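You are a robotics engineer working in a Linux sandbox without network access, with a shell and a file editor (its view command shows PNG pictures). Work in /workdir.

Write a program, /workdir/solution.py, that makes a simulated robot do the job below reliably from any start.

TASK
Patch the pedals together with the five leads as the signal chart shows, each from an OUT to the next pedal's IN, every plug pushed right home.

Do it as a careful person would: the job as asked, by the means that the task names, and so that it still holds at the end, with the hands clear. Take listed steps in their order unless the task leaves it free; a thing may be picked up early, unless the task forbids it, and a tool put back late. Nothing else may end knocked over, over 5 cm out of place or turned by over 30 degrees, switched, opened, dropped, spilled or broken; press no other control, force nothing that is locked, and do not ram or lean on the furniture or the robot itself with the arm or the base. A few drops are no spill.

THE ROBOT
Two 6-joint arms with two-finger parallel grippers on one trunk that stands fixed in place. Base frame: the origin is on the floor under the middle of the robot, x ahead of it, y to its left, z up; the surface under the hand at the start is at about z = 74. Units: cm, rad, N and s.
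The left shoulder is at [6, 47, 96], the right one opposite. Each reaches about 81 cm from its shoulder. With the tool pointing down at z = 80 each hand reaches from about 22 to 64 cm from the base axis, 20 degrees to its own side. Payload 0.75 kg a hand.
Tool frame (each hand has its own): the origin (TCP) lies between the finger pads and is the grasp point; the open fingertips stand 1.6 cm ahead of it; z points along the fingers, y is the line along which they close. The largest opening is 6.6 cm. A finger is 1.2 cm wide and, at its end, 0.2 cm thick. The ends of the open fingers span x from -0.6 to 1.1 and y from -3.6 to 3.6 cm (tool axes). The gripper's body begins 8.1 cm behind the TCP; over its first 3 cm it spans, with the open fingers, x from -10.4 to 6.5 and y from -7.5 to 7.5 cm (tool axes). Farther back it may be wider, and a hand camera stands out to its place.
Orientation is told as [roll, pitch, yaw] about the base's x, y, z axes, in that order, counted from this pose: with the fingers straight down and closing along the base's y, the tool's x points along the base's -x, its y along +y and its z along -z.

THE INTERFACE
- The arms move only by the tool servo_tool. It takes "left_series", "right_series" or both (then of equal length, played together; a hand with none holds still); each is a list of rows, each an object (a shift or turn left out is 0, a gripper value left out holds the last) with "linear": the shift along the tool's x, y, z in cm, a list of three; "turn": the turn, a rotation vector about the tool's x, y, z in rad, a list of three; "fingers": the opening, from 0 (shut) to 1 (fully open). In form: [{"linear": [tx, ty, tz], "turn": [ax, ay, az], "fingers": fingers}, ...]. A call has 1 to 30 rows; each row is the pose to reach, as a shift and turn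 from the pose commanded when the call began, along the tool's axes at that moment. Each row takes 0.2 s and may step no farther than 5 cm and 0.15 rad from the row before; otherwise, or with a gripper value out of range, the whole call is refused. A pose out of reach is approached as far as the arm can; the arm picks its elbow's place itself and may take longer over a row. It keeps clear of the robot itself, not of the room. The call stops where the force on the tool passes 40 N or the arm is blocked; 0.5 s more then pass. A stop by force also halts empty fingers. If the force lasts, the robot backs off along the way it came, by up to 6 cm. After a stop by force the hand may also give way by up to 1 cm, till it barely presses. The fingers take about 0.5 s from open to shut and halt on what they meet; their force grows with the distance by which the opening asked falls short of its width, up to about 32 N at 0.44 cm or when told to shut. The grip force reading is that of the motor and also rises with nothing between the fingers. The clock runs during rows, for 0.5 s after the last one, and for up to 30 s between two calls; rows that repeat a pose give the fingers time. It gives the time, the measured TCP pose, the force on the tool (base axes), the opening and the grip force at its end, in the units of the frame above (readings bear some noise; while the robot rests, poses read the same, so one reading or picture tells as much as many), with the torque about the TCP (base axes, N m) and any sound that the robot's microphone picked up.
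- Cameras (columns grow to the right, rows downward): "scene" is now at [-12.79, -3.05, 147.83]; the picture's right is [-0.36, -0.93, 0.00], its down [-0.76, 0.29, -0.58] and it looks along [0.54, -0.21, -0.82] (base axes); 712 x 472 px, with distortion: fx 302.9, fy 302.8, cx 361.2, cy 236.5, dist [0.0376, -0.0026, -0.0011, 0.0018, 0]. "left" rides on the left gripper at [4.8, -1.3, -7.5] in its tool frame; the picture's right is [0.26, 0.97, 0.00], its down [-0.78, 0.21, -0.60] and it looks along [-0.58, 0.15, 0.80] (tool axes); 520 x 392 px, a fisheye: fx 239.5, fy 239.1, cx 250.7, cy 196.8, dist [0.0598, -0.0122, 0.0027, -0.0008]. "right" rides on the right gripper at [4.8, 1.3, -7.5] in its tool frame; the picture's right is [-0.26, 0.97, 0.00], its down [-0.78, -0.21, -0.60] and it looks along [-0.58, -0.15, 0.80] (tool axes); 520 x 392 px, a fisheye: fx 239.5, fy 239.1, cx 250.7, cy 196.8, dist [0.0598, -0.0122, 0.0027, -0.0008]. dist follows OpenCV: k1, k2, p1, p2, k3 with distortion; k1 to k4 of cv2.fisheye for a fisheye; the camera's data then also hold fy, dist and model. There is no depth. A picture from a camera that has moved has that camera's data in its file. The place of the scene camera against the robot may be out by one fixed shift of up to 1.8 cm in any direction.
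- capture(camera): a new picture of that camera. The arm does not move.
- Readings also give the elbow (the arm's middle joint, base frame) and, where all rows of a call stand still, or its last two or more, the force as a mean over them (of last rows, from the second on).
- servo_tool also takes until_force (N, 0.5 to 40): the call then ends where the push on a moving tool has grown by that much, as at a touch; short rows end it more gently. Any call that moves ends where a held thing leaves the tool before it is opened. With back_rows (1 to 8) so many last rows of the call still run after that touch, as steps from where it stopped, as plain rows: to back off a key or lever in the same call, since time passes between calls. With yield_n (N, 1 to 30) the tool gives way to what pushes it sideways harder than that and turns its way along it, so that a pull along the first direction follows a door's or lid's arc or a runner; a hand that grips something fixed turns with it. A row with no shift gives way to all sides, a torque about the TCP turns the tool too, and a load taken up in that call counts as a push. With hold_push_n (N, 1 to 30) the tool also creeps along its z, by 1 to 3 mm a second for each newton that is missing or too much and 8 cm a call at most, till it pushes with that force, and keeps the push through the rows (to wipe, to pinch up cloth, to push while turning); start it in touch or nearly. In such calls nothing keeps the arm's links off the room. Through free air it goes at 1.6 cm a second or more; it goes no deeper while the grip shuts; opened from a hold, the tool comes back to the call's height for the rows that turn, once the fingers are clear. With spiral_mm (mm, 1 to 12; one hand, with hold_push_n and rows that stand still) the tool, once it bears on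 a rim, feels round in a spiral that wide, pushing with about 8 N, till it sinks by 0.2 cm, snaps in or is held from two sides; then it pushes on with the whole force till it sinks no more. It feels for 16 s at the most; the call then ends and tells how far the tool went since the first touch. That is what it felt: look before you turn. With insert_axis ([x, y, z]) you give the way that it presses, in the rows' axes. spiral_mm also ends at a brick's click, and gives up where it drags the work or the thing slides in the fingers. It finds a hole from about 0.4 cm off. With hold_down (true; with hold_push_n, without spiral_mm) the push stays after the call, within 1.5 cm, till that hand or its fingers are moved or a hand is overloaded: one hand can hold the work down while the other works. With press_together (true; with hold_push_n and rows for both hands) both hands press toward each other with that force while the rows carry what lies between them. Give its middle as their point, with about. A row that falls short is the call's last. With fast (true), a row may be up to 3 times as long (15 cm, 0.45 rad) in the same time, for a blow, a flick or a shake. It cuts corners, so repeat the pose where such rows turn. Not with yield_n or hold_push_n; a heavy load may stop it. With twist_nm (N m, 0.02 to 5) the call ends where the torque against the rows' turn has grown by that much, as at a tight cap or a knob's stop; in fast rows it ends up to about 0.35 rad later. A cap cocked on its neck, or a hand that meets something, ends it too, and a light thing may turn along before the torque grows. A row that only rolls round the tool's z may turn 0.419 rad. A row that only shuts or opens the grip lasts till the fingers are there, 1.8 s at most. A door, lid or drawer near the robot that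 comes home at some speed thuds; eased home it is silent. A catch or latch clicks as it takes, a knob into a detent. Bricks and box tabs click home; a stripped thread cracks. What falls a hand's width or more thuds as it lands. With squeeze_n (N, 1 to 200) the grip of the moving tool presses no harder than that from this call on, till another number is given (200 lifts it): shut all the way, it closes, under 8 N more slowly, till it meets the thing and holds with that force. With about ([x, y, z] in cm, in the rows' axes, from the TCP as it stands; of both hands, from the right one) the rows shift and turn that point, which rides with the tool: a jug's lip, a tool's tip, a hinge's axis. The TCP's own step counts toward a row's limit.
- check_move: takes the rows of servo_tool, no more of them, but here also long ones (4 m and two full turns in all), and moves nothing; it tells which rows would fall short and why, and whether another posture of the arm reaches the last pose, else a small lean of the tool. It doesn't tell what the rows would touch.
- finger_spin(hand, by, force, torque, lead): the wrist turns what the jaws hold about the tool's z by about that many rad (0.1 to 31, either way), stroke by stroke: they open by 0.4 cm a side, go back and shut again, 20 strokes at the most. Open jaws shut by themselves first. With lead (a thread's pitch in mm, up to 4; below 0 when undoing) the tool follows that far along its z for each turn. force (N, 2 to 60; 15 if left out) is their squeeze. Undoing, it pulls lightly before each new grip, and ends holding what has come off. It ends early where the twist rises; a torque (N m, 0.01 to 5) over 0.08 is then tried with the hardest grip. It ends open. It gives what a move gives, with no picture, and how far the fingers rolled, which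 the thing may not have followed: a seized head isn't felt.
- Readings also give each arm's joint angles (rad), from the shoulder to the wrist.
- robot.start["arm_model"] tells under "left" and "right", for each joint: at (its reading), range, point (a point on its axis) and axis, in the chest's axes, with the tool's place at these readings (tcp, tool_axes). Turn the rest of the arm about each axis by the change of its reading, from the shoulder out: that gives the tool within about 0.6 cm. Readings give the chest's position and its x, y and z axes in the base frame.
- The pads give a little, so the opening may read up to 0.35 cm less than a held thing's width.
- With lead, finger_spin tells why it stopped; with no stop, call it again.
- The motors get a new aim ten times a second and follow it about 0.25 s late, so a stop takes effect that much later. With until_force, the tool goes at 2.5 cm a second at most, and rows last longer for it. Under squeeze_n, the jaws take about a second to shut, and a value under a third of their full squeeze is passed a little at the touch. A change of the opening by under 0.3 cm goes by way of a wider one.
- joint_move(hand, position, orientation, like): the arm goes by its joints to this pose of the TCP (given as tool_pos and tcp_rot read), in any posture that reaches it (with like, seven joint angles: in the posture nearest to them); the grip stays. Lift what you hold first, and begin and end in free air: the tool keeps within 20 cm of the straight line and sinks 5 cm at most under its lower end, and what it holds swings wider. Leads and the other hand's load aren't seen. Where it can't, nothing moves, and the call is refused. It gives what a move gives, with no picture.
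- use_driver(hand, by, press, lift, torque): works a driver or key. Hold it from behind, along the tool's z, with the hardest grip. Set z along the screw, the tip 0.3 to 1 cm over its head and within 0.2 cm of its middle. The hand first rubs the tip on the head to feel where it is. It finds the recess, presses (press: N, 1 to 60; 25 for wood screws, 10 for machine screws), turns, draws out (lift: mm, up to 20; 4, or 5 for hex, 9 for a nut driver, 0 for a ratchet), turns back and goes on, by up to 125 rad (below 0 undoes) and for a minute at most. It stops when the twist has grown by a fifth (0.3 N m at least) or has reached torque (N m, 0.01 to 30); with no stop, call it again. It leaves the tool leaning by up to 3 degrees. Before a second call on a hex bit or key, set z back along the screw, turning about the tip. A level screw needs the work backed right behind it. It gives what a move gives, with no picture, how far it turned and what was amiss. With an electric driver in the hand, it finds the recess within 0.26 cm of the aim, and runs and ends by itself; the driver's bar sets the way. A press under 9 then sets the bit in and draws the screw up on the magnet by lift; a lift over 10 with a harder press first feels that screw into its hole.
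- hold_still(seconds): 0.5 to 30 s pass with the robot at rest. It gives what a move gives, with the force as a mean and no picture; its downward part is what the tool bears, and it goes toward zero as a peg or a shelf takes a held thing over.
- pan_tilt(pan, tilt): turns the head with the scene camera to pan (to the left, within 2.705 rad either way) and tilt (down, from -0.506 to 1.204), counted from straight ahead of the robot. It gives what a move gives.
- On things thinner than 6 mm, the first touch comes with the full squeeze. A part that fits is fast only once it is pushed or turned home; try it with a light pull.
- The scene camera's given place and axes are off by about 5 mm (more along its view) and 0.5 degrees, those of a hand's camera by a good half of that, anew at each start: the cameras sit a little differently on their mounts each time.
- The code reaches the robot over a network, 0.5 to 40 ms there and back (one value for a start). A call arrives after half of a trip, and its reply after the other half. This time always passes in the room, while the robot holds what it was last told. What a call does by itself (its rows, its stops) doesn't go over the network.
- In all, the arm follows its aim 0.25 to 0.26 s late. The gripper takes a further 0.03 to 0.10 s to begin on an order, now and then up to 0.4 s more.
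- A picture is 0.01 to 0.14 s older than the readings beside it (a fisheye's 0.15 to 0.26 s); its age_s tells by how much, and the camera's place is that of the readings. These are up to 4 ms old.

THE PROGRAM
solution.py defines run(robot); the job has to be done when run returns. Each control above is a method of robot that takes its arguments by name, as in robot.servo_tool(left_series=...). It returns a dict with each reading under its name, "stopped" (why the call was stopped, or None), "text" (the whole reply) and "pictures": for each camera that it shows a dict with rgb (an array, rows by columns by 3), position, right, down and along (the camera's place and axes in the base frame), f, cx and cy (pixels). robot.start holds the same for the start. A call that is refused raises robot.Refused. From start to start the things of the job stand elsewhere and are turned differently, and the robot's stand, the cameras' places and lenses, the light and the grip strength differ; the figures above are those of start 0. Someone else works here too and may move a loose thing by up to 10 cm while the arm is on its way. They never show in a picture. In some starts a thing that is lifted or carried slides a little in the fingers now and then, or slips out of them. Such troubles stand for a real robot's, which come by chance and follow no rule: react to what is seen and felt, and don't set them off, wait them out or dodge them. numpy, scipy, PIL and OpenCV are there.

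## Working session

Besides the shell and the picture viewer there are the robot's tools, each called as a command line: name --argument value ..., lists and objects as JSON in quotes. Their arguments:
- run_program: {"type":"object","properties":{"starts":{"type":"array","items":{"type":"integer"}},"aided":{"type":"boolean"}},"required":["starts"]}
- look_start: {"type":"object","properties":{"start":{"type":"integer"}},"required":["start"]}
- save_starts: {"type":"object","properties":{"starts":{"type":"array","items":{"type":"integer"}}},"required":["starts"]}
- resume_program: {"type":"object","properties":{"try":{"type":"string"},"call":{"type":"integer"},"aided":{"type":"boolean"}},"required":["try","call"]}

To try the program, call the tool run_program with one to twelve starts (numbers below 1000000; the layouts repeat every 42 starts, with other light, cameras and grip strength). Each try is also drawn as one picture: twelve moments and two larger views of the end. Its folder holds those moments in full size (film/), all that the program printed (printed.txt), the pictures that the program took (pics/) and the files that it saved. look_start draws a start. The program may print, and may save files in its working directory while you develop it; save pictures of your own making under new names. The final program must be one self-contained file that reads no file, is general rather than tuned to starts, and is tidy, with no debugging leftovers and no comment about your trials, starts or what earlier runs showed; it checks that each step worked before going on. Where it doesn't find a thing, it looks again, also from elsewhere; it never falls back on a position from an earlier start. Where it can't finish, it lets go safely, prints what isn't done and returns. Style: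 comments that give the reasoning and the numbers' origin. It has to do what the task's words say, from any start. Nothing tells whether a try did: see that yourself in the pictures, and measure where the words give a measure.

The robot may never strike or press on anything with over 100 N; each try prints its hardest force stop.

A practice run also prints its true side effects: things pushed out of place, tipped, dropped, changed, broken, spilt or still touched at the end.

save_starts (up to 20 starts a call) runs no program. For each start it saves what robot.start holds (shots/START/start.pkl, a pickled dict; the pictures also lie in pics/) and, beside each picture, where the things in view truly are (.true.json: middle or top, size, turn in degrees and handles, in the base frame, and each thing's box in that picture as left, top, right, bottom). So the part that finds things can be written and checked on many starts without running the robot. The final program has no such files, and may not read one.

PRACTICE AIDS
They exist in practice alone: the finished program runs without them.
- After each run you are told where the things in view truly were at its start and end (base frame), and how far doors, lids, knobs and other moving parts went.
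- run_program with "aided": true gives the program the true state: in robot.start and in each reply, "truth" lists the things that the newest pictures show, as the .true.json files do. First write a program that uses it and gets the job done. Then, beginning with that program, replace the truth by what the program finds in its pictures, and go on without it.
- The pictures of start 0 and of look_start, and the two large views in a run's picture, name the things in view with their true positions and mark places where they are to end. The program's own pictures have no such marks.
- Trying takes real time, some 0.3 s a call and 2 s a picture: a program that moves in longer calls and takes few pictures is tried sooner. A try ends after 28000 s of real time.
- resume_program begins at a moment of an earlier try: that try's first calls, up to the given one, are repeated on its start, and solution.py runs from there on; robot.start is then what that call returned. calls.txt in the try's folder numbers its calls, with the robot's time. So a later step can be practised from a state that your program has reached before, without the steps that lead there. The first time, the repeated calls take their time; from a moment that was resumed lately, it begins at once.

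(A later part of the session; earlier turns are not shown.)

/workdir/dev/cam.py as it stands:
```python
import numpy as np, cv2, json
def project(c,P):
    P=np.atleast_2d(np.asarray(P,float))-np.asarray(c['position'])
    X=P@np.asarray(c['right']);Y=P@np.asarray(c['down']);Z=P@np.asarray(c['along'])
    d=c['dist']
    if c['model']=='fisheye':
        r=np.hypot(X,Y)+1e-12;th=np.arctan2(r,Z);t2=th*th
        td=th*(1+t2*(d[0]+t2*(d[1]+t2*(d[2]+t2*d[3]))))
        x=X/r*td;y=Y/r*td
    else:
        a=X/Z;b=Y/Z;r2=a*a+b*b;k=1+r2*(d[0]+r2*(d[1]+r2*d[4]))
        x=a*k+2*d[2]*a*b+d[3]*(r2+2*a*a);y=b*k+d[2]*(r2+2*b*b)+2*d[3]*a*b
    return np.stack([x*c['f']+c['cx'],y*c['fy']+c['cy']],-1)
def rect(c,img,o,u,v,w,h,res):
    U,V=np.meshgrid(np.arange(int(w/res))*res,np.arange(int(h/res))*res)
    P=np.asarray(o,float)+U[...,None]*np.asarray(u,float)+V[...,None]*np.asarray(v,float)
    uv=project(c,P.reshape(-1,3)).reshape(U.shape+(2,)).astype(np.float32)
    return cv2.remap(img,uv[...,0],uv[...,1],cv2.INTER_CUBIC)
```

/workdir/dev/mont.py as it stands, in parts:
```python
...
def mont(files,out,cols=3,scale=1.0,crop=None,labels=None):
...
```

View /workdir/tmp/a.png

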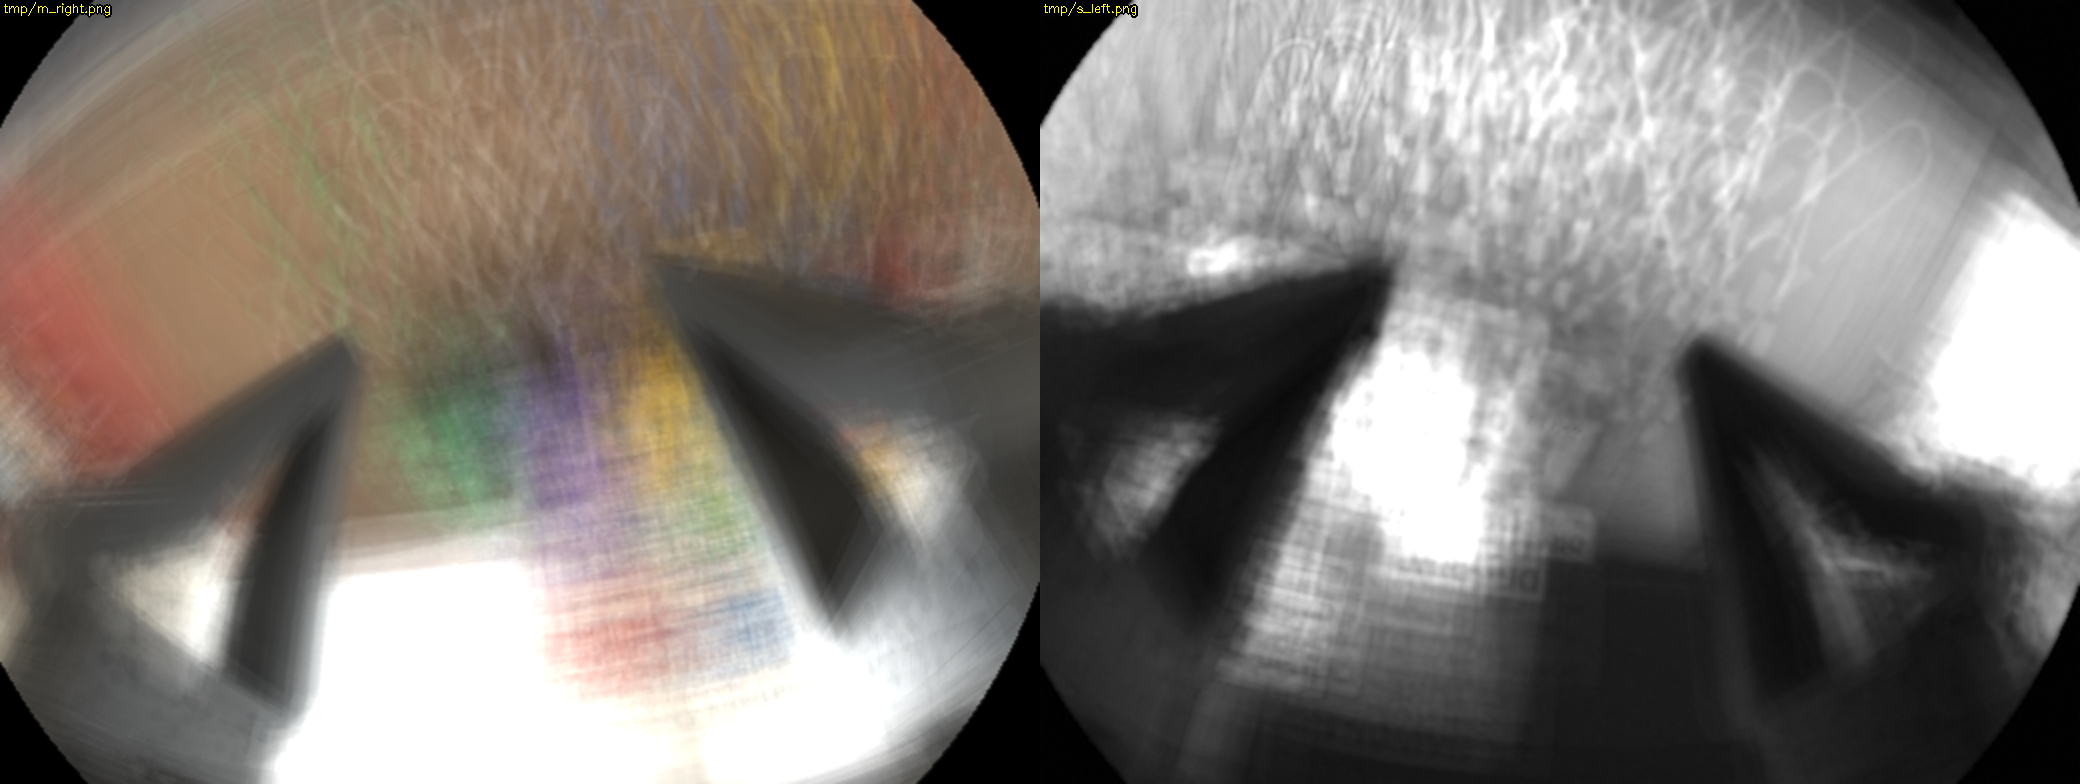

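```bash
cd /workdir; cat > dev/cal.py <<'E'
import sys;sys.path.insert(0,'dev')
from cam import *;from base import *;from mont import mont
from scipy.optimize import least_squares
PITCH,HALF=9.2,1.8
def tmpl(res,side):
    a,b=np.meshgrid(np.arange(-1.3,1.3,res),np.arange(2.0,-1.5,-res))
    r=np.hypot(a,b);c=np.ones(a.shape,int);c[b<-.9]=5;c[r<.73]=2;c[r<.33]=3
    w=.5 if side>0 else .97
    c[(abs(a)<w)&(abs(b-1.35)<.33)]=4
    return c,(1.3/res,2.0/res)
def anova(img,c):
    img=img.astype(np.float32);m=(c>0).astype(np.float32);n=m.sum()
    ch=cv2.split(img);S=[cv2.matchTemplate(x,m,cv2.TM_CCORR) for x in ch]
    base=sum(s*s for s in S)/n
    tot=cv2.matchTemplate((img**2).sum(-1),m,cv2.TM_CCORR)-base
    bt=-base
    for k in np.unique(c[c>0]):
        mk=(c==k).astype(np.float32)
        bt=bt+sum(cv2.matchTemplate(x,mk,cv2.TM_CCORR)**2 for x in ch)/mk.sum()
    return bt/(tot+n*30)
def peak(s):
    i,j=np.unravel_index(s.argmax(),s.shape);d=[0,0]
    if 0<i<s.shape[0]-1 and 0<j<s.shape[1]-1:
        d=[.5*(s[i,j-1]-s[i,j+1])/(s[i,j-1]-2*s[i,j]+s[i,j+1]),.5*(s[i-1,j]-s[i+1,j])/(s[i-1,j]-2*s[i,j]+s[i+1,j])]
    return j+d[0],i+d[1],s[i,j]
def jacks(pb):
    c=np.array(pb['centre']);a=np.radians(pb['yaw']+90);u=np.array([np.cos(a),np.sin(a),0]);v=np.array([-u[1],u[0],0])
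    c[2]=78.6
    return [(c-5.85*u+((2.5-k)*PITCH+s*HALF)*v,s) for k in range(6) for s in(1,-1)],u,v
def corr(p,tcp,x):
    R=Rot.from_rotvec(x[:3]).as_matrix();q=dict(p)
    q['position']=tcp+R@(p['position']-tcp)+x[3:]
    for k in('right','down','along'):q[k]=R@p[k]
    return q
def detect(p,J,u,v,m,res=.05):
    out=[];img=np.sqrt(p['rgb'].astype(np.float32))*16
    for i,(P,s) in enumerate(J):
        d=P-p['position'];
        if d@u/np.linalg.norm(d)<.5 or d@p['along']/np.linalg.norm(d)<.55: continue
        c,(ca,cb)=tmpl(res,s);o=P+(1.3+m)*v+[0,0,2+m]
        im=rect(p,img,o,-v,[0,0,-1],2.6+2*m+res,3.5+2*m+res,res)
        x,y,sc=peak(anova(im,c));Q=o-v*(x+ca)*res-[0,0,(y+cb)*res]
        out.append((i,project(p,Q)[0],sc))
    return out
def fit(p,tcp,J,D):
    def f(x):
        q=corr(p,tcp,x);return np.r_[np.concatenate([project(q,J[i][0])[0]-uv for i,uv,_ in D])/.5,x[:3]/.06,x[3:]/.8]
    r=least_squares(f,np.zeros(6),loss='soft_l1');return r.x,r.fun[:-6].reshape(-1,2)*.5
if __name__=='__main__':
  np.set_printoptions(linewidth=200,suppress=True,precision=2)
  OUT=[];tex={}
  for s in (0,8,13,35):
    L=pickle.load(open(f'runs/007_start{s}/log.pkl','rb'));st=L[0][2]
    J,u,v=jacks([x for x in st['truth'] if x['name']=='pedalboard'][0])
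    for i,(n,k,o) in enumerate(L):
        if 'left_tool_pos' in o: last=o
        if n!='capture' or k['camera']=='scene':continue
        h=k['camera'];p=o['pictures'][h];tcp=np.array(last[h+'_tool_pos'])
        D=[d for d in detect(p,J,u,v,1.6) if d[2]>.55]
        if len(D)<2: continue
        x,r=fit(p,tcp,J,D)
        for _ in range(2):
            D=[d for d in detect(corr(p,tcp,x),J,u,v,.4,.04) if d[2]>.55]
            if len(D)<2: break
            x,r=fit(p,tcp,J,D)
        else:
            if s in(8,35):print(s,i,h,np.degrees(x[:3]).round(1),x[3:],[(d[0],round(float(d[2]),2)) for d in D],np.abs(r).max().round(1))
            OUT.append((s,h,i,{k:w for k,w in p.items() if k!='rgb'},last,D,J))
            ids=[d[0] for d in D]
            for k in range(6):
                if 2*k in ids and 2*k+1 in ids and np.abs(r).max()<1 and np.linalg.norm(p['position']-J[2*k][0])<17:
                    c=(J[2*k][0]+J[2*k+1][0])/2
                    tex.setdefault(k,[]).append(rect(corr(p,tcp,x),p['rgb'][...,::-1].astype(np.float32),c+4*v+[0,0,4],-v,[0,0,-1],8,6,.0125))
  pickle.dump(OUT,open('tmp/cal.pkl','wb'))
  ims=[]
  for k in sorted(tex):
    im=np.clip(np.mean(tex[k],0)*1.3,0,255).astype(np.uint8)
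    im[::40,::4]=255;im[::4,::40]=255;ims.append(im)
  mont(ims,'tmp/a.png',3)
E
python3 dev/cal.py
```

```text
8 6 left [2.9 1.5 6. ] [-1.84 -1.13  3.19] [(0, 0.75), (1, 0.75), (2, 0.66), (3, 0.66), (4, 0.8)] 3.9
8 8 left [-10.  -22.4  -0.5] [-16.58  -0.31   0.72] [(0, 0.59), (1, 0.88), (2, 0.75), (5, 0.9), (6, 0.77), (9, 0.56)] 2.6
8 11 left [-10.2 -21.3  -3.3] [-15.9    0.7    0.72] [(0, 0.67), (1, 0.87), (2, 0.76), (8, 0.68), (9, 0.69)] 4.3
8 15 left [ 0.1 -1.8 12.1] [-5.37 -2.65  3.61] [(0, 0.65), (1, 0.79), (3, 0.82)] 1.7
8 20 left [-2.4 -0.8  1.9] [-0.26  0.47  0.45] [(1, 0.8), (2, 0.69), (3, 0.67)] 0.2
8 23 left [-2.5 -0.7  2.3] [-0.37  0.32  0.44] [(1, 0.74), (2, 0.73), (3, 0.66)] 0.1
8 27 left [-2.2 -0.8  2.9] [-0.22  0.26  0.39] [(2, 0.7), (3, 0.7)] 0.1
8 30 left [-8.4  0.9 -7.5] [-0.68  2.77 -1.82] [(4, 0.86), (5, 0.83)] 0.2
8 32 left [-2.6 -0.8  2.5] [-0.26  0.31  0.4 ] [(4, 0.74), (5, 0.7)] 0.1
8 35 left [-2.5 -0.9  1.7] [-0.14  0.33  0.44] [(1, 0.71), (4, 0.71), (5, 0.7)] 0.1
8 39 left [-2.1 -0.9  2.2] [-0.05  0.17  0.32] [(0, 0.61), (1, 0.8), (3, 0.66), (4, 0.72), (5, 0.68)] 0.7
8 42 left [ 3.2  0.4 -1.5] [-0.18  0.56 -0.3 ] [(1, 0.58), (4, 0.66), (6, 0.72), (7, 0.79)] 9.6
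8 45 right [-0.7  0.5  1.6] [-0.12 -0.34 -0.01] [(8, 0.69), (9, 0.6), (10, 0.72), (11, 0.73)] 0.2
8 47 right [ 3.3 -0.2 -0.2] [-0.22 -0.4   0.19] [(7, 0.74), (8, 0.8), (10, 0.71), (11, 0.67)] 6.5
8 50 right [-1.4  0.   0. ] [ 0.24 -0.24 -0.04] [(10, 0.71), (11, 0.63)] 0.0
8 54 right [4.8 0.2 0.8] [ 0.37 -0.54 -0.16] [(7, 0.73), (8, 0.73), (10, 0.64), (11, 0.63)] 5.1
8 59 right [-1.   0.   1.1] [ 0.23 -0.52 -0.07] [(8, 0.78), (9, 0.75), (10, 0.74)] 0.1
8 62 right [-1.1 -0.   0.7] [ 0.25 -0.38 -0.04] [(8, 0.77), (9, 0.74), (10, 0.66)] 0.1
8 66 right [-1.7  0.   0.3] [ 0.2  -0.29 -0.09] [(8, 0.75), (9, 0.75)] 0.0
8 71 right [ 0.1 -0.2  7.2] [ 0.15 -1.4   0.05] [(6, 0.78), (7, 0.77), (8, 0.6), (10, 0.64), (11, 0.63)] 2.9
8 74 right [ 1.2 -0.   5.6] [ 0.22 -1.02 -0.05] [(6, 0.79), (7, 0.77), (10, 0.57), (11, 0.57)] 2.1
8 78 right [0.8 0.2 6. ] [ 0.11 -1.07 -0.16] [(6, 0.8), (7, 0.78), (10, 0.61)] 0.4
8 81 right [ 0.8 -0.3  5.7] [-1.27 -0.92  0.53] [(3, 0.64), (4, 0.8), (7, 0.68), (10, 0.73), (11, 0.59)] 3.6
35 6 left [-2.  -0.4  3.5] [-0.18  0.04  0.55] [(0, 0.83), (1, 0.83)] 0.1
35 8 left [-9.4 -0.7 -5.4] [0.09 1.14 0.3 ] [(0, 0.84), (1, 0.87), (3, 0.89)] 1.0
35 11 left [-27.8  -1.5 -39.6] [-1.21  7.71  0.64] [(0, 0.73), (1, 0.92), (2, 0.8)] 3.1
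35 15 left [-13.6   0.2 -13.6] [ 0.65  1.76 -0.27] [(0, 0.81), (1, 0.84), (3, 0.82)] 0.9
35 18 left [-2.6 -0.2  4. ] [-0.08 -0.5   0.26] [(0, 0.88), (1, 0.84), (3, 0.76)] 0.1
35 20 left [-1.2 -0.9  4. ] [ 0.04 -0.23  0.41] [(1, 0.88), (2, 0.78), (3, 0.73)] 0.1
35 23 left [-5.8 -1.   1.8] [-0.44  0.11  0.62] [(1, 0.85), (2, 0.73), (3, 0.69), (5, 0.68)] 3.5
35 27 left [-1.4 -1.   3.5] [-0.15 -0.21  0.52] [(1, 0.61), (2, 0.79), (3, 0.75)] 0.1
35 30 left [9.9 0.1 6.2] [-0.82 -1.42  0.35] [(0, 0.64), (2, 0.57)] 0.1
35 32 left [ 3.7 -0.6 -1.3] [-0.88  0.09  0.48] [(0, 0.59), (4, 0.75), (7, 0.57)] 2.9
35 35 left [-7.1 -1.  -1.7] [-0.57  0.67  0.65] [(1, 0.68), (3, 0.65), (4, 0.8), (5, 0.69)] 3.8
35 39 left [-5.1 -1.4 -3.7] [-0.67  0.9   0.67] [(0, 0.61), (1, 0.76), (3, 0.7), (4, 0.81), (5, 0.71)] 2.4
35 42 left [-2.1 -0.3  4.7] [-0.1  -0.51  0.42] [(4, 0.8), (5, 0.74), (7, 0.81)] 0.1
35 45 right [ 4.2  0.4 -3.8] [-0.2   0.24  0.18] [(8, 0.79), (9, 0.79), (10, 0.79), (11, 0.77)] 0.1
35 47 right [-1.4  0.3 -1.1] [ 0.12  0.02 -0.21] [(7, 0.8), (8, 0.58), (10, 0.68), (11, 0.61)] 7.4
35 50 right [ 5.8 -0.  -3.1] [-0.14  0.14  0.02] [(8, 0.6), (10, 0.72), (11, 0.69)] 0.8
35 54 right [-3.7  0.4 -5. ] [-0.38  0.48 -0.14] [(7, 0.82), (10, 0.7), (11, 0.61)] 5.4
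35 57 right [ 5.1  0.5 -3.3] [-0.56  0.26 -0.2 ] [(8, 0.78), (10, 0.71), (11, 0.72)] 0.1
35 59 right [-3.2  0.5  0.3] [-0.05 -0.19 -0.25] [(5, 0.61), (9, 0.61)] 0.0
35 62 right [4.9 0.9 0.1] [ 0.73 -0.25 -0.52] [(5, 0.68), (6, 0.58), (8, 0.65), (9, 0.6)] 5.5
35 66 right [ 3.2  0.4 -0.8] [-0.73  0.03  0.02] [(4, 0.74), (5, 0.58), (8, 0.79), (9, 0.76)] 2.7
35 69 right [ 5.1  0.7 -3. ] [-0.64  0.31 -0.26] [(6, 0.79), (8, 0.77), (9, 0.76)] 0.1
35 71 right [-4.3  0.5 -2.5] [-0.76  0.6  -0.1 ] [(3, 0.6), (6, 0.63), (7, 0.68)] 5.2
35 74 right [-3.1  1.   0.5] [-0.07  0.01 -0.58] [(3, 0.65), (7, 0.64)] 0.0
35 78 right [-1.2 -1.   2.7] [-0.4  -1.15  1.11] [(3, 0.72), (7, 0.64)] 0.0
35 81 right [3.  0.4 1.8] [-0.73  0.03 -0.16] [(6, 0.81), (7, 0.76), (10, 0.76)] 3.6
```

View /workdir/tmp/a.png

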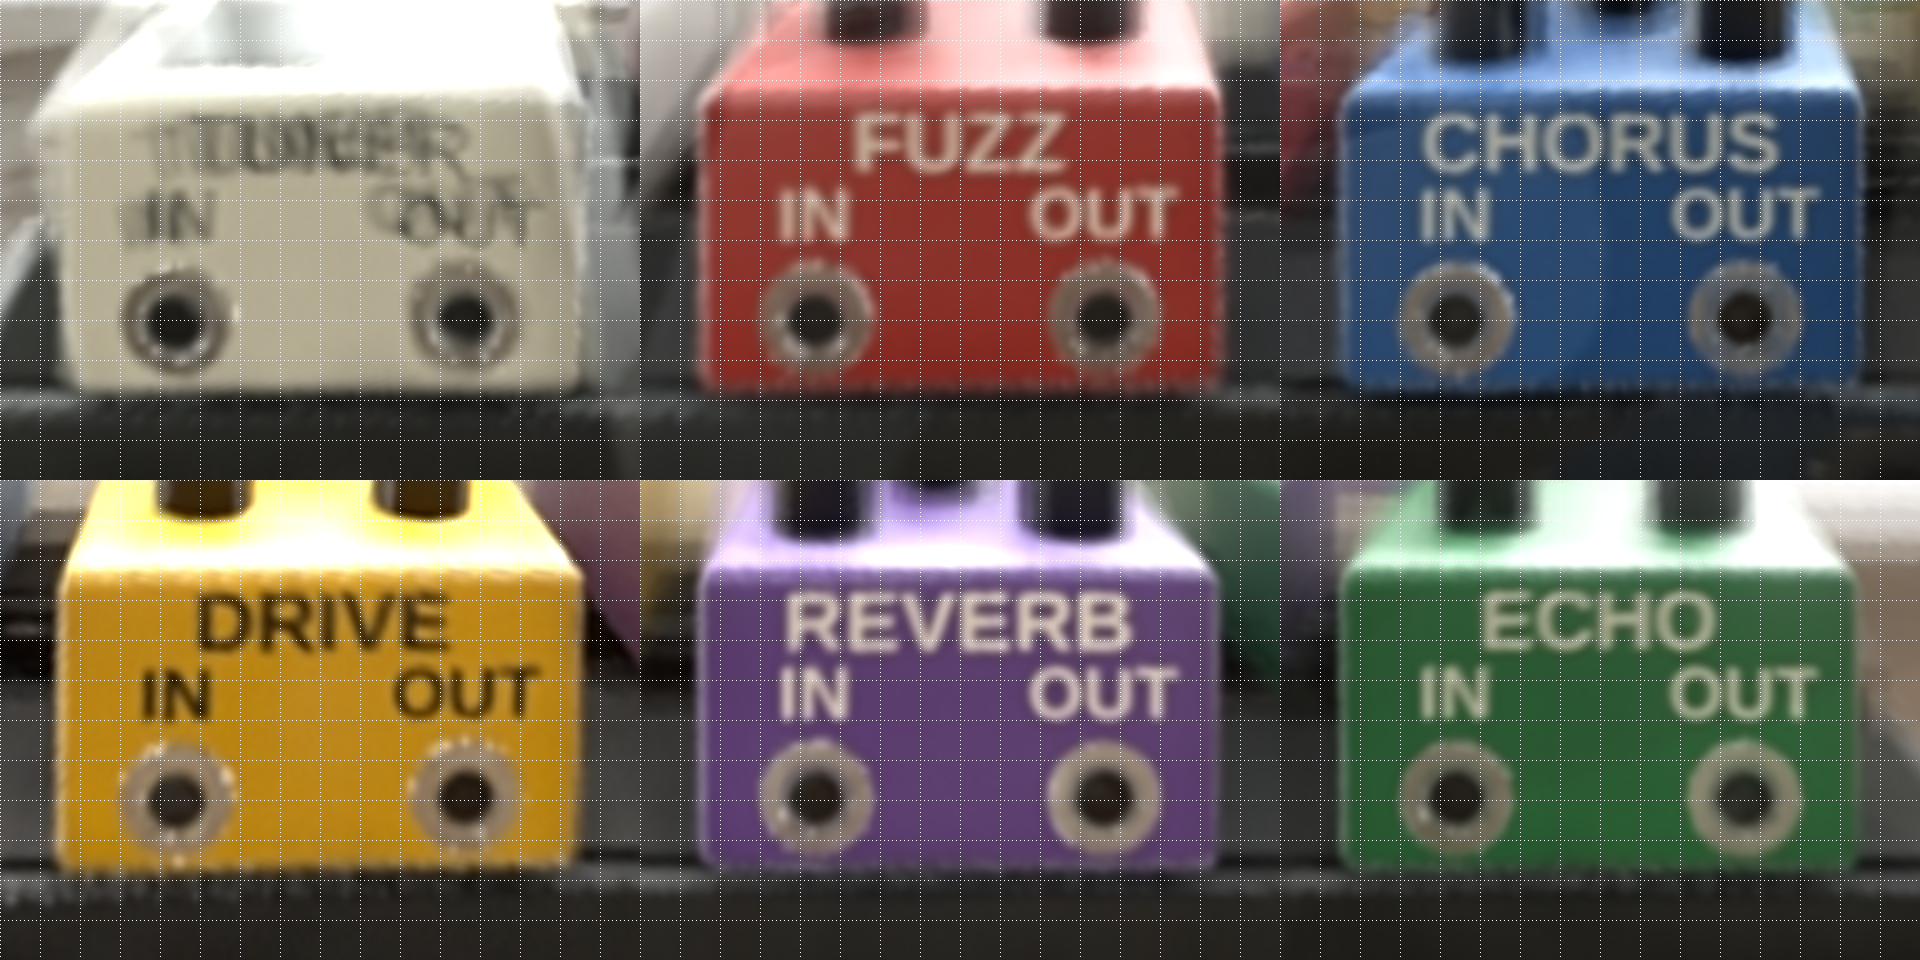

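```bash
cd /workdir; ls; ls dev runs tmp | head -120; cat dev/base.py; cat dev/cam.py; cat dev/e0.py; cat dev/e1.py
```

```text
dev
pics
runs
shots
solution.py
start0
tmp
dev:
a.py
base.py
cal.py
cam.py
e0.py
e1.py
mont.py
ov.py

runs:
002_start1
005_start0
006_start0
007_start0
007_start13
007_start35
007_start8
008_start0
009_start0
009_start42
009_start84
010_start84

tmp:
a.png
b.png
cal.pkl
m_left.png
m_right.png
s_left.png
s_right.png
import numpy as np, cv2, pickle, time
from scipy.spatial.transform import Rotation as Rot
R0=np.diag([-1.,1.,-1.])
def rpy2R(r): return Rot.from_euler('xyz',r).as_matrix()@R0
def R2rpy(R): return Rot.from_matrix(R@R0).as_euler('xyz')
def ori(pitch=0,yaw=0,roll=0): return rpy2R(np.radians([roll,-pitch,yaw]))
LOGF=None
def say(*a):
    global LOGF
    if LOGF is None: LOGF=open('say.txt','w')
    print(*a,file=LOGF,flush=True)
class Bot:
    def __init__(s,robot):
        s.r=robot;s.last=robot.start;s.log=[('start',{},robot.start)]
        s.cmd={h:s.pose(h) for h in('left','right')}
    def pose(s,h): return np.array(s.last[h+'_tool_pos'],float),rpy2R(s.last[h+'_tcp_rot'])
    def call(s,name,**k):
        t=time.time()
        o=getattr(s.r,name)(**k)
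        s.log.append((name,k,o))
        if 'left_tool_pos' in o: s.last=o
        s.dt=time.time()-t
        return o
    def rows(s,h,p,R,step=3.,n=None,fingers=None,hold=0):
        p0,Rc=s.cmd[h]
        d=Rc.T@(np.asarray(p)-p0);rv=Rot.from_matrix(Rc.T@R).as_rotvec()
        n=n or int(max(1,np.ceil(np.linalg.norm(d)/step),np.ceil(np.linalg.norm(rv)/.12)))
        rows=[{'linear':(d*i/n).tolist(),'turn':(rv*i/n).tolist()} for i in list(range(1,n+1))+[n]*hold]
        if fingers is not None:
            for r in rows: r['fingers']=fingers
        return rows
    def move(s,h,p,R=None,step=3.,n=None,fingers=None,hold=0,**k):
        if R is None: R=s.cmd[h][1]
        p=np.asarray(p,float)
        o=s.call('servo_tool',**{h+'_series':s.rows(h,p,R,step,n,fingers,hold)},**k)
        s.cmd[h]=(p,R)
        pm,Rm=s.pose(h)
        if o['stopped']: s.cmd[h]=s.pose(h)
        say(len(s.log)-1,h,'err',(pm-p).round(2),'rot',np.degrees(Rot.from_matrix(Rm@R.T).as_rotvec()).round(1),'F',o[h+'_force'],'open',o[h+'_opening'],o[h+'_finger_force'],(o['stopped'] or '')[25:90],{k:v for k,v in o.items() if not k.startswith(('left','right','chest','head','truth','pictures','time','text','stop'))} or '')
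        return o
    def snap(s,c):
        o=s.call('capture',camera=c);say(len(s.log)-1,'capture',c,round(s.dt,1));return o['pictures'][c]
    def save(s): pickle.dump(s.log,open('log.pkl','wb'))
class Kin:
    def __init__(s,start,h):
        m=start['arm_model'][h];k=[0,1,3,4,5,6]
        s.k=k
        s.at=np.array(m['at'])[k];s.pt=np.array(m['point'])[k]+[0,0,96.];s.ax=np.array(m['axis'])[k]
        s.ax/=np.linalg.norm(s.ax,axis=1)[:,None]
        s.rng=np.array(m['range'])[k]
        s.tcp=np.array(m['tcp'])+[0,0,96.];U,_,V=np.linalg.svd(np.array(m['tool_axes']).T);s.R=U@V
    def fk(s,q,jac=False):
        R=np.eye(3);t=np.zeros(3);P=[];A=[]
        for i in range(6):
            P.append(R@s.pt[i]+t);A.append(R@s.ax[i])
            Ri=cv2.Rodrigues(s.ax[i]*(q[i]-s.at[i]))[0]
            t=t+R@(s.pt[i]-Ri@s.pt[i]);R=R@Ri
        p=R@s.tcp+t
        if not jac: return p,R@s.R
        A=np.array(A);J=np.vstack([np.cross(A,p-np.array(P)).T,A.T])
        return p,R@s.R,J
    def ik(s,p,R,q):
        q=np.array(q,float)
        for _ in range(40):
            p1,R1,J=s.fk(q,True)
            e=np.r_[p-p1,20*cv2.Rodrigues(R@R1.T)[0].ravel()];J[3:]*=20
            if np.linalg.norm(e)<1e-4:break
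            dq=np.linalg.solve(J.T@J+.05*np.eye(6),J.T@e)
            q=np.clip(q+dq*min(1,.4/np.abs(dq).max()),s.rng[:,0],s.rng[:,1])
        return q,np.linalg.norm(e)
import numpy as np, cv2, json
def project(c,P):
    P=np.atleast_2d(np.asarray(P,float))-np.asarray(c['position'])
    X=P@np.asarray(c['right']);Y=P@np.asarray(c['down']);Z=P@np.asarray(c['along'])
    d=c['dist']
    if c['model']=='fisheye':
        r=np.hypot(X,Y)+1e-12;th=np.arctan2(r,Z);t2=th*th
        td=th*(1+t2*(d[0]+t2*(d[1]+t2*(d[2]+t2*d[3]))))
        x=X/r*td;y=Y/r*td
    else:
        a=X/Z;b=Y/Z;r2=a*a+b*b;k=1+r2*(d[0]+r2*(d[1]+r2*d[4]))
        x=a*k+2*d[2]*a*b+d[3]*(r2+2*a*a);y=b*k+d[2]*(r2+2*b*b)+2*d[3]*a*b
    return np.stack([x*c['f']+c['cx'],y*c['fy']+c['cy']],-1)
def rect(c,img,o,u,v,w,h,res):
    U,V=np.meshgrid(np.arange(int(w/res))*res,np.arange(int(h/res))*res)
    P=np.asarray(o,float)+U[...,None]*np.asarray(u,float)+V[...,None]*np.asarray(v,float)
    uv=project(c,P.reshape(-1,3)).reshape(U.shape+(2,)).astype(np.float32)
    return cv2.remap(img,uv[...,0],uv[...,1],cv2.INTER_CUBIC)
KP=np.array([200,230,370,77,90,30.])
def plug(b,name,near,show=True):
    t=[x for x in b.log[-1][2]['truth'] if x['name']==name+' plug']
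    t.sort(key=lambda x:np.linalg.norm(np.array(x['centre'])-near))
    pb=[x for x in b.log[-1][2]['truth'] if x['name']=='pedalboard']
    if show: say('     ',[(x['centre'],x['yaw']+90,x['tilt']) for x in t],[(x['centre'][:2],x['yaw']+90) for x in pb])
    return t[0]
def grasp(b,h,name,near,th):
    t=plug(b,name,near);a=t['yaw']+90;u=np.array([np.cos(np.radians(a)),np.sin(np.radians(a)),0])
    g=np.array(t['centre'])-2.3*u;g[2]=75.8;R=ori(th,a)
    b.move(h,g+[0,0,6],R,fingers=.5,hold=1)
    b.move(h,g+[0,0,2],hold=1);off=g+[0,0,2]-b.pose(h)[0]
    b.move(h,g+off+[0,0,-.4],hold=1,step=1)
    b.move(h,b.cmd[h][0],fingers=0,hold=3);plug(b,name,g)
    b.move(h,g+[0,0,4.5],hold=1);return g
def run(robot):
    b=Bot(robot);h='right';name='white';K=Kin(robot.start,h)
    try:
        J=np.array([42.4,-14.15,78.65])
        b.snap(h)
        for f in (12,15,18,22,26):
            ax=b.cmd[h][1].T@[1,0,0]
            o=b.call('servo_tool',right_series=[{}]*10,hold_push_n=f,insert_axis=ax.tolist());say(f,[l for l in o['text'].split('\n') if not l.startswith(('left','chest','head','right_j','right_e','right j','right_o','right_m'))]);plug(b,name,J)
            b.cmd[h]=b.pose(h)
        b.snap(h)
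        b.move(h,b.pose(h)[0],fingers=.45,hold=3);plug(b,name,J);b.snap(h)
        b.move(h,b.cmd[h][0]+[0,0,4],hold=1);plug(b,name,J);b.snap(h)
        b.move(h,b.cmd[h][0]+[3,0,1],ori(-10),hold=1);plug(b,name,J);b.snap(h)
    finally: b.save()
```

```bash
cd /workdir; cat dev/cal.py; cat dev/mont.py; cat shots/0/pics/*scene.true.json | head -80
```

```text
import sys;sys.path.insert(0,'dev')
from cam import *;from base import *;from mont import mont
from scipy.optimize import least_squares
PITCH,HALF=9.2,1.8
def tmpl(res,side):
    a,b=np.meshgrid(np.arange(-1.3,1.3,res),np.arange(2.0,-1.5,-res))
    r=np.hypot(a,b);c=np.ones(a.shape,int);c[b<-.9]=5;c[r<.73]=2;c[r<.33]=3
    w=.5 if side>0 else .97
    c[(abs(a)<w)&(abs(b-1.35)<.33)]=4
    return c,(1.3/res,2.0/res)
def anova(img,c):
    img=img.astype(np.float32);m=(c>0).astype(np.float32);n=m.sum()
    ch=cv2.split(img);S=[cv2.matchTemplate(x,m,cv2.TM_CCORR) for x in ch]
    base=sum(s*s for s in S)/n
    tot=cv2.matchTemplate((img**2).sum(-1),m,cv2.TM_CCORR)-base
    bt=-base
    for k in np.unique(c[c>0]):
        mk=(c==k).astype(np.float32)
        bt=bt+sum(cv2.matchTemplate(x,mk,cv2.TM_CCORR)**2 for x in ch)/mk.sum()
    return bt/(tot+n*30)
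def peak(s):
    i,j=np.unravel_index(s.argmax(),s.shape);d=[0,0]
    if 0<i<s.shape[0]-1 and 0<j<s.shape[1]-1:
        d=[.5*(s[i,j-1]-s[i,j+1])/(s[i,j-1]-2*s[i,j]+s[i,j+1]),.5*(s[i-1,j]-s[i+1,j])/(s[i-1,j]-2*s[i,j]+s[i+1,j])]
    return j+d[0],i+d[1],s[i,j]
def jacks(pb):
    c=np.array(pb['centre']);a=np.radians(pb['yaw']+90);u=np.array([np.cos(a),np.sin(a),0]);v=np.array([-u[1],u[0],0])
    c[2]=78.6
    return [(c-5.85*u+((2.5-k)*PITCH+s*HALF)*v,s) for k in range(6) for s in(1,-1)],u,v
def corr(p,tcp,x):
    R=Rot.from_rotvec(x[:3]).as_matrix();q=dict(p)
    q['position']=tcp+R@(p['position']-tcp)+x[3:]
    for k in('right','down','along'):q[k]=R@p[k]
    return q
def detect(p,J,u,v,m,res=.05):
    out=[];img=np.sqrt(p['rgb'].astype(np.float32))*16
    for i,(P,s) in enumerate(J):
        d=P-p['position'];
        if d@u/np.linalg.norm(d)<.5 or d@p['along']/np.linalg.norm(d)<.55: continue
        c,(ca,cb)=tmpl(res,s);o=P+(1.3+m)*v+[0,0,2+m]
        im=rect(p,img,o,-v,[0,0,-1],2.6+2*m+res,3.5+2*m+res,res)
        x,y,sc=peak(anova(im,c));Q=o-v*(x+ca)*res-[0,0,(y+cb)*res]
        out.append((i,project(p,Q)[0],sc))
    return out
def fit(p,tcp,J,D):
    def f(x):
        q=corr(p,tcp,x);return np.r_[np.concatenate([project(q,J[i][0])[0]-uv for i,uv,_ in D])/.5,x[:3]/.06,x[3:]/.8]
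    r=least_squares(f,np.zeros(6),loss='soft_l1');return r.x,r.fun[:-6].reshape(-1,2)*.5
if __name__=='__main__':
  np.set_printoptions(linewidth=200,suppress=True,precision=2)
  OUT=[];tex={}
  for s in (0,8,13,35):
    L=pickle.load(open(f'runs/007_start{s}/log.pkl','rb'));st=L[0][2]
    J,u,v=jacks([x for x in st['truth'] if x['name']=='pedalboard'][0])
    for i,(n,k,o) in enumerate(L):
        if 'left_tool_pos' in o: last=o
        if n!='capture' or k['camera']=='scene':continue
        h=k['camera'];p=o['pictures'][h];tcp=np.array(last[h+'_tool_pos'])
        D=[d for d in detect(p,J,u,v,1.6) if d[2]>.55]
        if len(D)<2: continue
        x,r=fit(p,tcp,J,D)
        for _ in range(2):
            D=[d for d in detect(corr(p,tcp,x),J,u,v,.4,.04) if d[2]>.55]
            if len(D)<2: break
            x,r=fit(p,tcp,J,D)
        else:
            if s in(8,35):print(s,i,h,np.degrees(x[:3]).round(1),x[3:],[(d[0],round(float(d[2]),2)) for d in D],np.abs(r).max().round(1))
            OUT.append((s,h,i,{k:w for k,w in p.items() if k!='rgb'},last,D,J))
            ids=[d[0] for d in D]
            for k in range(6):
                if 2*k in ids and 2*k+1 in ids and np.abs(r).max()<1 and np.linalg.norm(p['position']-J[2*k][0])<17:
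                    c=(J[2*k][0]+J[2*k+1][0])/2
                    tex.setdefault(k,[]).append(rect(corr(p,tcp,x),p['rgb'][...,::-1].astype(np.float32),c+4*v+[0,0,4],-v,[0,0,-1],8,6,.0125))
  pickle.dump(OUT,open('tmp/cal.pkl','wb'))
  ims=[]
  for k in sorted(tex):
    im=np.clip(np.mean(tex[k],0)*1.3,0,255).astype(np.uint8)
    im[::40,::4]=255;im[::4,::40]=255;ims.append(im)
  mont(ims,'tmp/a.png',3)
import sys,cv2,numpy as np
def mont(files,out,cols=3,scale=1.0,crop=None,labels=None):
    ims=[]
    for i,f in enumerate(files):
        im=cv2.imread(f) if isinstance(f,str) else f.copy()
        if crop: im=im[crop[1]:crop[3],crop[0]:crop[2]]
        if scale!=1: im=cv2.resize(im,None,fx=scale,fy=scale,interpolation=cv2.INTER_CUBIC if scale>1 else cv2.INTER_AREA)
        lab=labels[i] if labels else (f[-28:] if isinstance(f,str) else '')
        cv2.putText(im,str(lab),(3,12),0,0.4,(0,0,0),3);cv2.putText(im,str(lab),(3,12),0,0.4,(0,255,255),1)
        ims.append(im)
    h=max(i.shape[0] for i in ims);w=max(i.shape[1] for i in ims)
    rows=(len(ims)+cols-1)//cols
    M=np.zeros((h*rows,w*cols,3),np.uint8)
    for k,im in enumerate(ims): M[k//cols*h:k//cols*h+im.shape[0],k%cols*w:k%cols*w+im.shape[1]]=im
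    cv2.imwrite(out,M)
if __name__=='__main__':
    mont(sys.argv[4:],sys.argv[1],int(sys.argv[2]),float(sys.argv[3]))
{"time_s": 0.0, "things": [{"name": "red patch lead", "centre": [23.9, 21.6, 74.3], "corners": [[31.5, 18.9, 74.6], [31.3, 24.3, 74.6], [18.3, 23.6, 74.2], [17.8, 19.8, 74.2]], "top_z": 74.7, "box": [191, 301, 220, 345]}, {"name": "red plug", "centre": [35.6, 24.2, 74.6], "size": [1.3, 1.3, 7.0], "yaw": -91.0, "tilt": 90, "foot_top_z": [74.0, 75.3], "box": [189, 282, 195, 309]}, {"name": "red plug", "centre": [35.8, 18.9, 74.6], "size": [1.3, 1.3, 7.0], "yaw": -89.0, "tilt": 90, "foot_top_z": [74.0, 75.3], "box": [210, 275, 217, 301]}, {"name": "yellow patch lead", "centre": [20.6, 17.3, 74.5], "corners": [[28.3, 15.4, 74.7], [16.9, 21.7, 74.7], [14.6, 18.7, 74.3], [25.6, 11.4, 74.6]], "top_z": 74.8, "box": [213, 307, 249, 338]}, {"name": "yellow plug", "centre": [32.0, 13.3, 74.7], "size": [1.3, 1.3, 7.0], "yaw": -120.0, "tilt": 89, "foot_top_z": [73.9, 75.4], "box": [228, 280, 243, 308]}, {"name": "yellow plug", "centre": [29.3, 9.2, 74.6], "size": [1.3, 1.3, 7.0], "yaw": -122.0, "tilt": 90, "foot_top_z": [74.0, 75.3], "box": [247, 283, 260, 312]}, {"name": "blue patch lead", "centre": [21.8, -3.4, 74.3], "corners": [[29.6, -5.1, 74.6], [29.0, 0.0, 74.6], [15.5, -2.4, 74.2], [15.8, -5.9, 74.2]], "top_z": 74.7, "box": [289, 277, 320, 308]}, {"name": "blue plug", "centre": [33.2, 0.5, 74.6], "size": [1.3, 1.3, 7.0], "yaw": -83.0, "tilt": 90, "foot_top_z": [74.0, 75.3], "box": [280, 262, 291, 286]}, {"name": "blue plug", "centre": [33.8, -4.6, 74.6], "size": [1.3, 1.3, 7.0], "yaw": -83.0, "tilt": 90, "foot_top_z": [74.0, 75.3], "box": [297, 255, 309, 277]}, {"name": "white patch lead", "centre": [24.0, -15.9, 74.3], "corners": [[31.8, -17.4, 74.6], [30.9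, -12.2, 74.6], [18.0, -14.8, 74.2], [18.5, -18.4, 74.2]], "top_z": 74.7, "box": [331, 256, 367, 292]}, {"name": "white plug", "centre": [35.2, -11.5, 74.6], "size": [1.3, 1.3, 7.0], "yaw": -81.0, "tilt": 90, "foot_top_z": [74.0, 75.3], "box": [319, 244, 333, 266]}, {"name": "white plug", "centre": [36.0, -16.7, 74.6], "size": [1.3, 1.3, 7.0], "yaw": -81.0, "tilt": 90, "foot_top_z": [74.0, 75.3], "box": [335, 237, 349, 258]}, {"name": "green patch lead", "centre": [23.9, -31.3, 74.3], "corners": [[31.7, -29.7, 74.6], [29.0, -25.3, 74.6], [17.9, -32.5, 74.2], [19.7, -35.6, 74.2]], "top_z": 74.7, "box": [378, 244, 421, 273]}, {"name": "green plug", "centre": [32.7, -23.0, 74.6], "size": [1.3, 1.3, 7.0], "yaw": -59.0, "tilt": 90, "foot_top_z": [74.0, 75.3], "box": [356, 241, 379, 257]}, {"name": "green plug", "centre": [35.4, -27.5, 74.6], "size": [1.3, 1.3, 7.0], "yaw": -59.0, "tilt": 90, "foot_top_z": [74.0, 75.3], "box": [367, 230, 390, 244]}, {"name": "pedalboard", "centre": [48.4, -2.1, 78.5], "size": [57.0, 12.4, 9.0], "yaw": -90.0, "tilt": 0, "foot_top_z": [74.0, 83.0], "box": [175, 177, 377, 274]}]}
```

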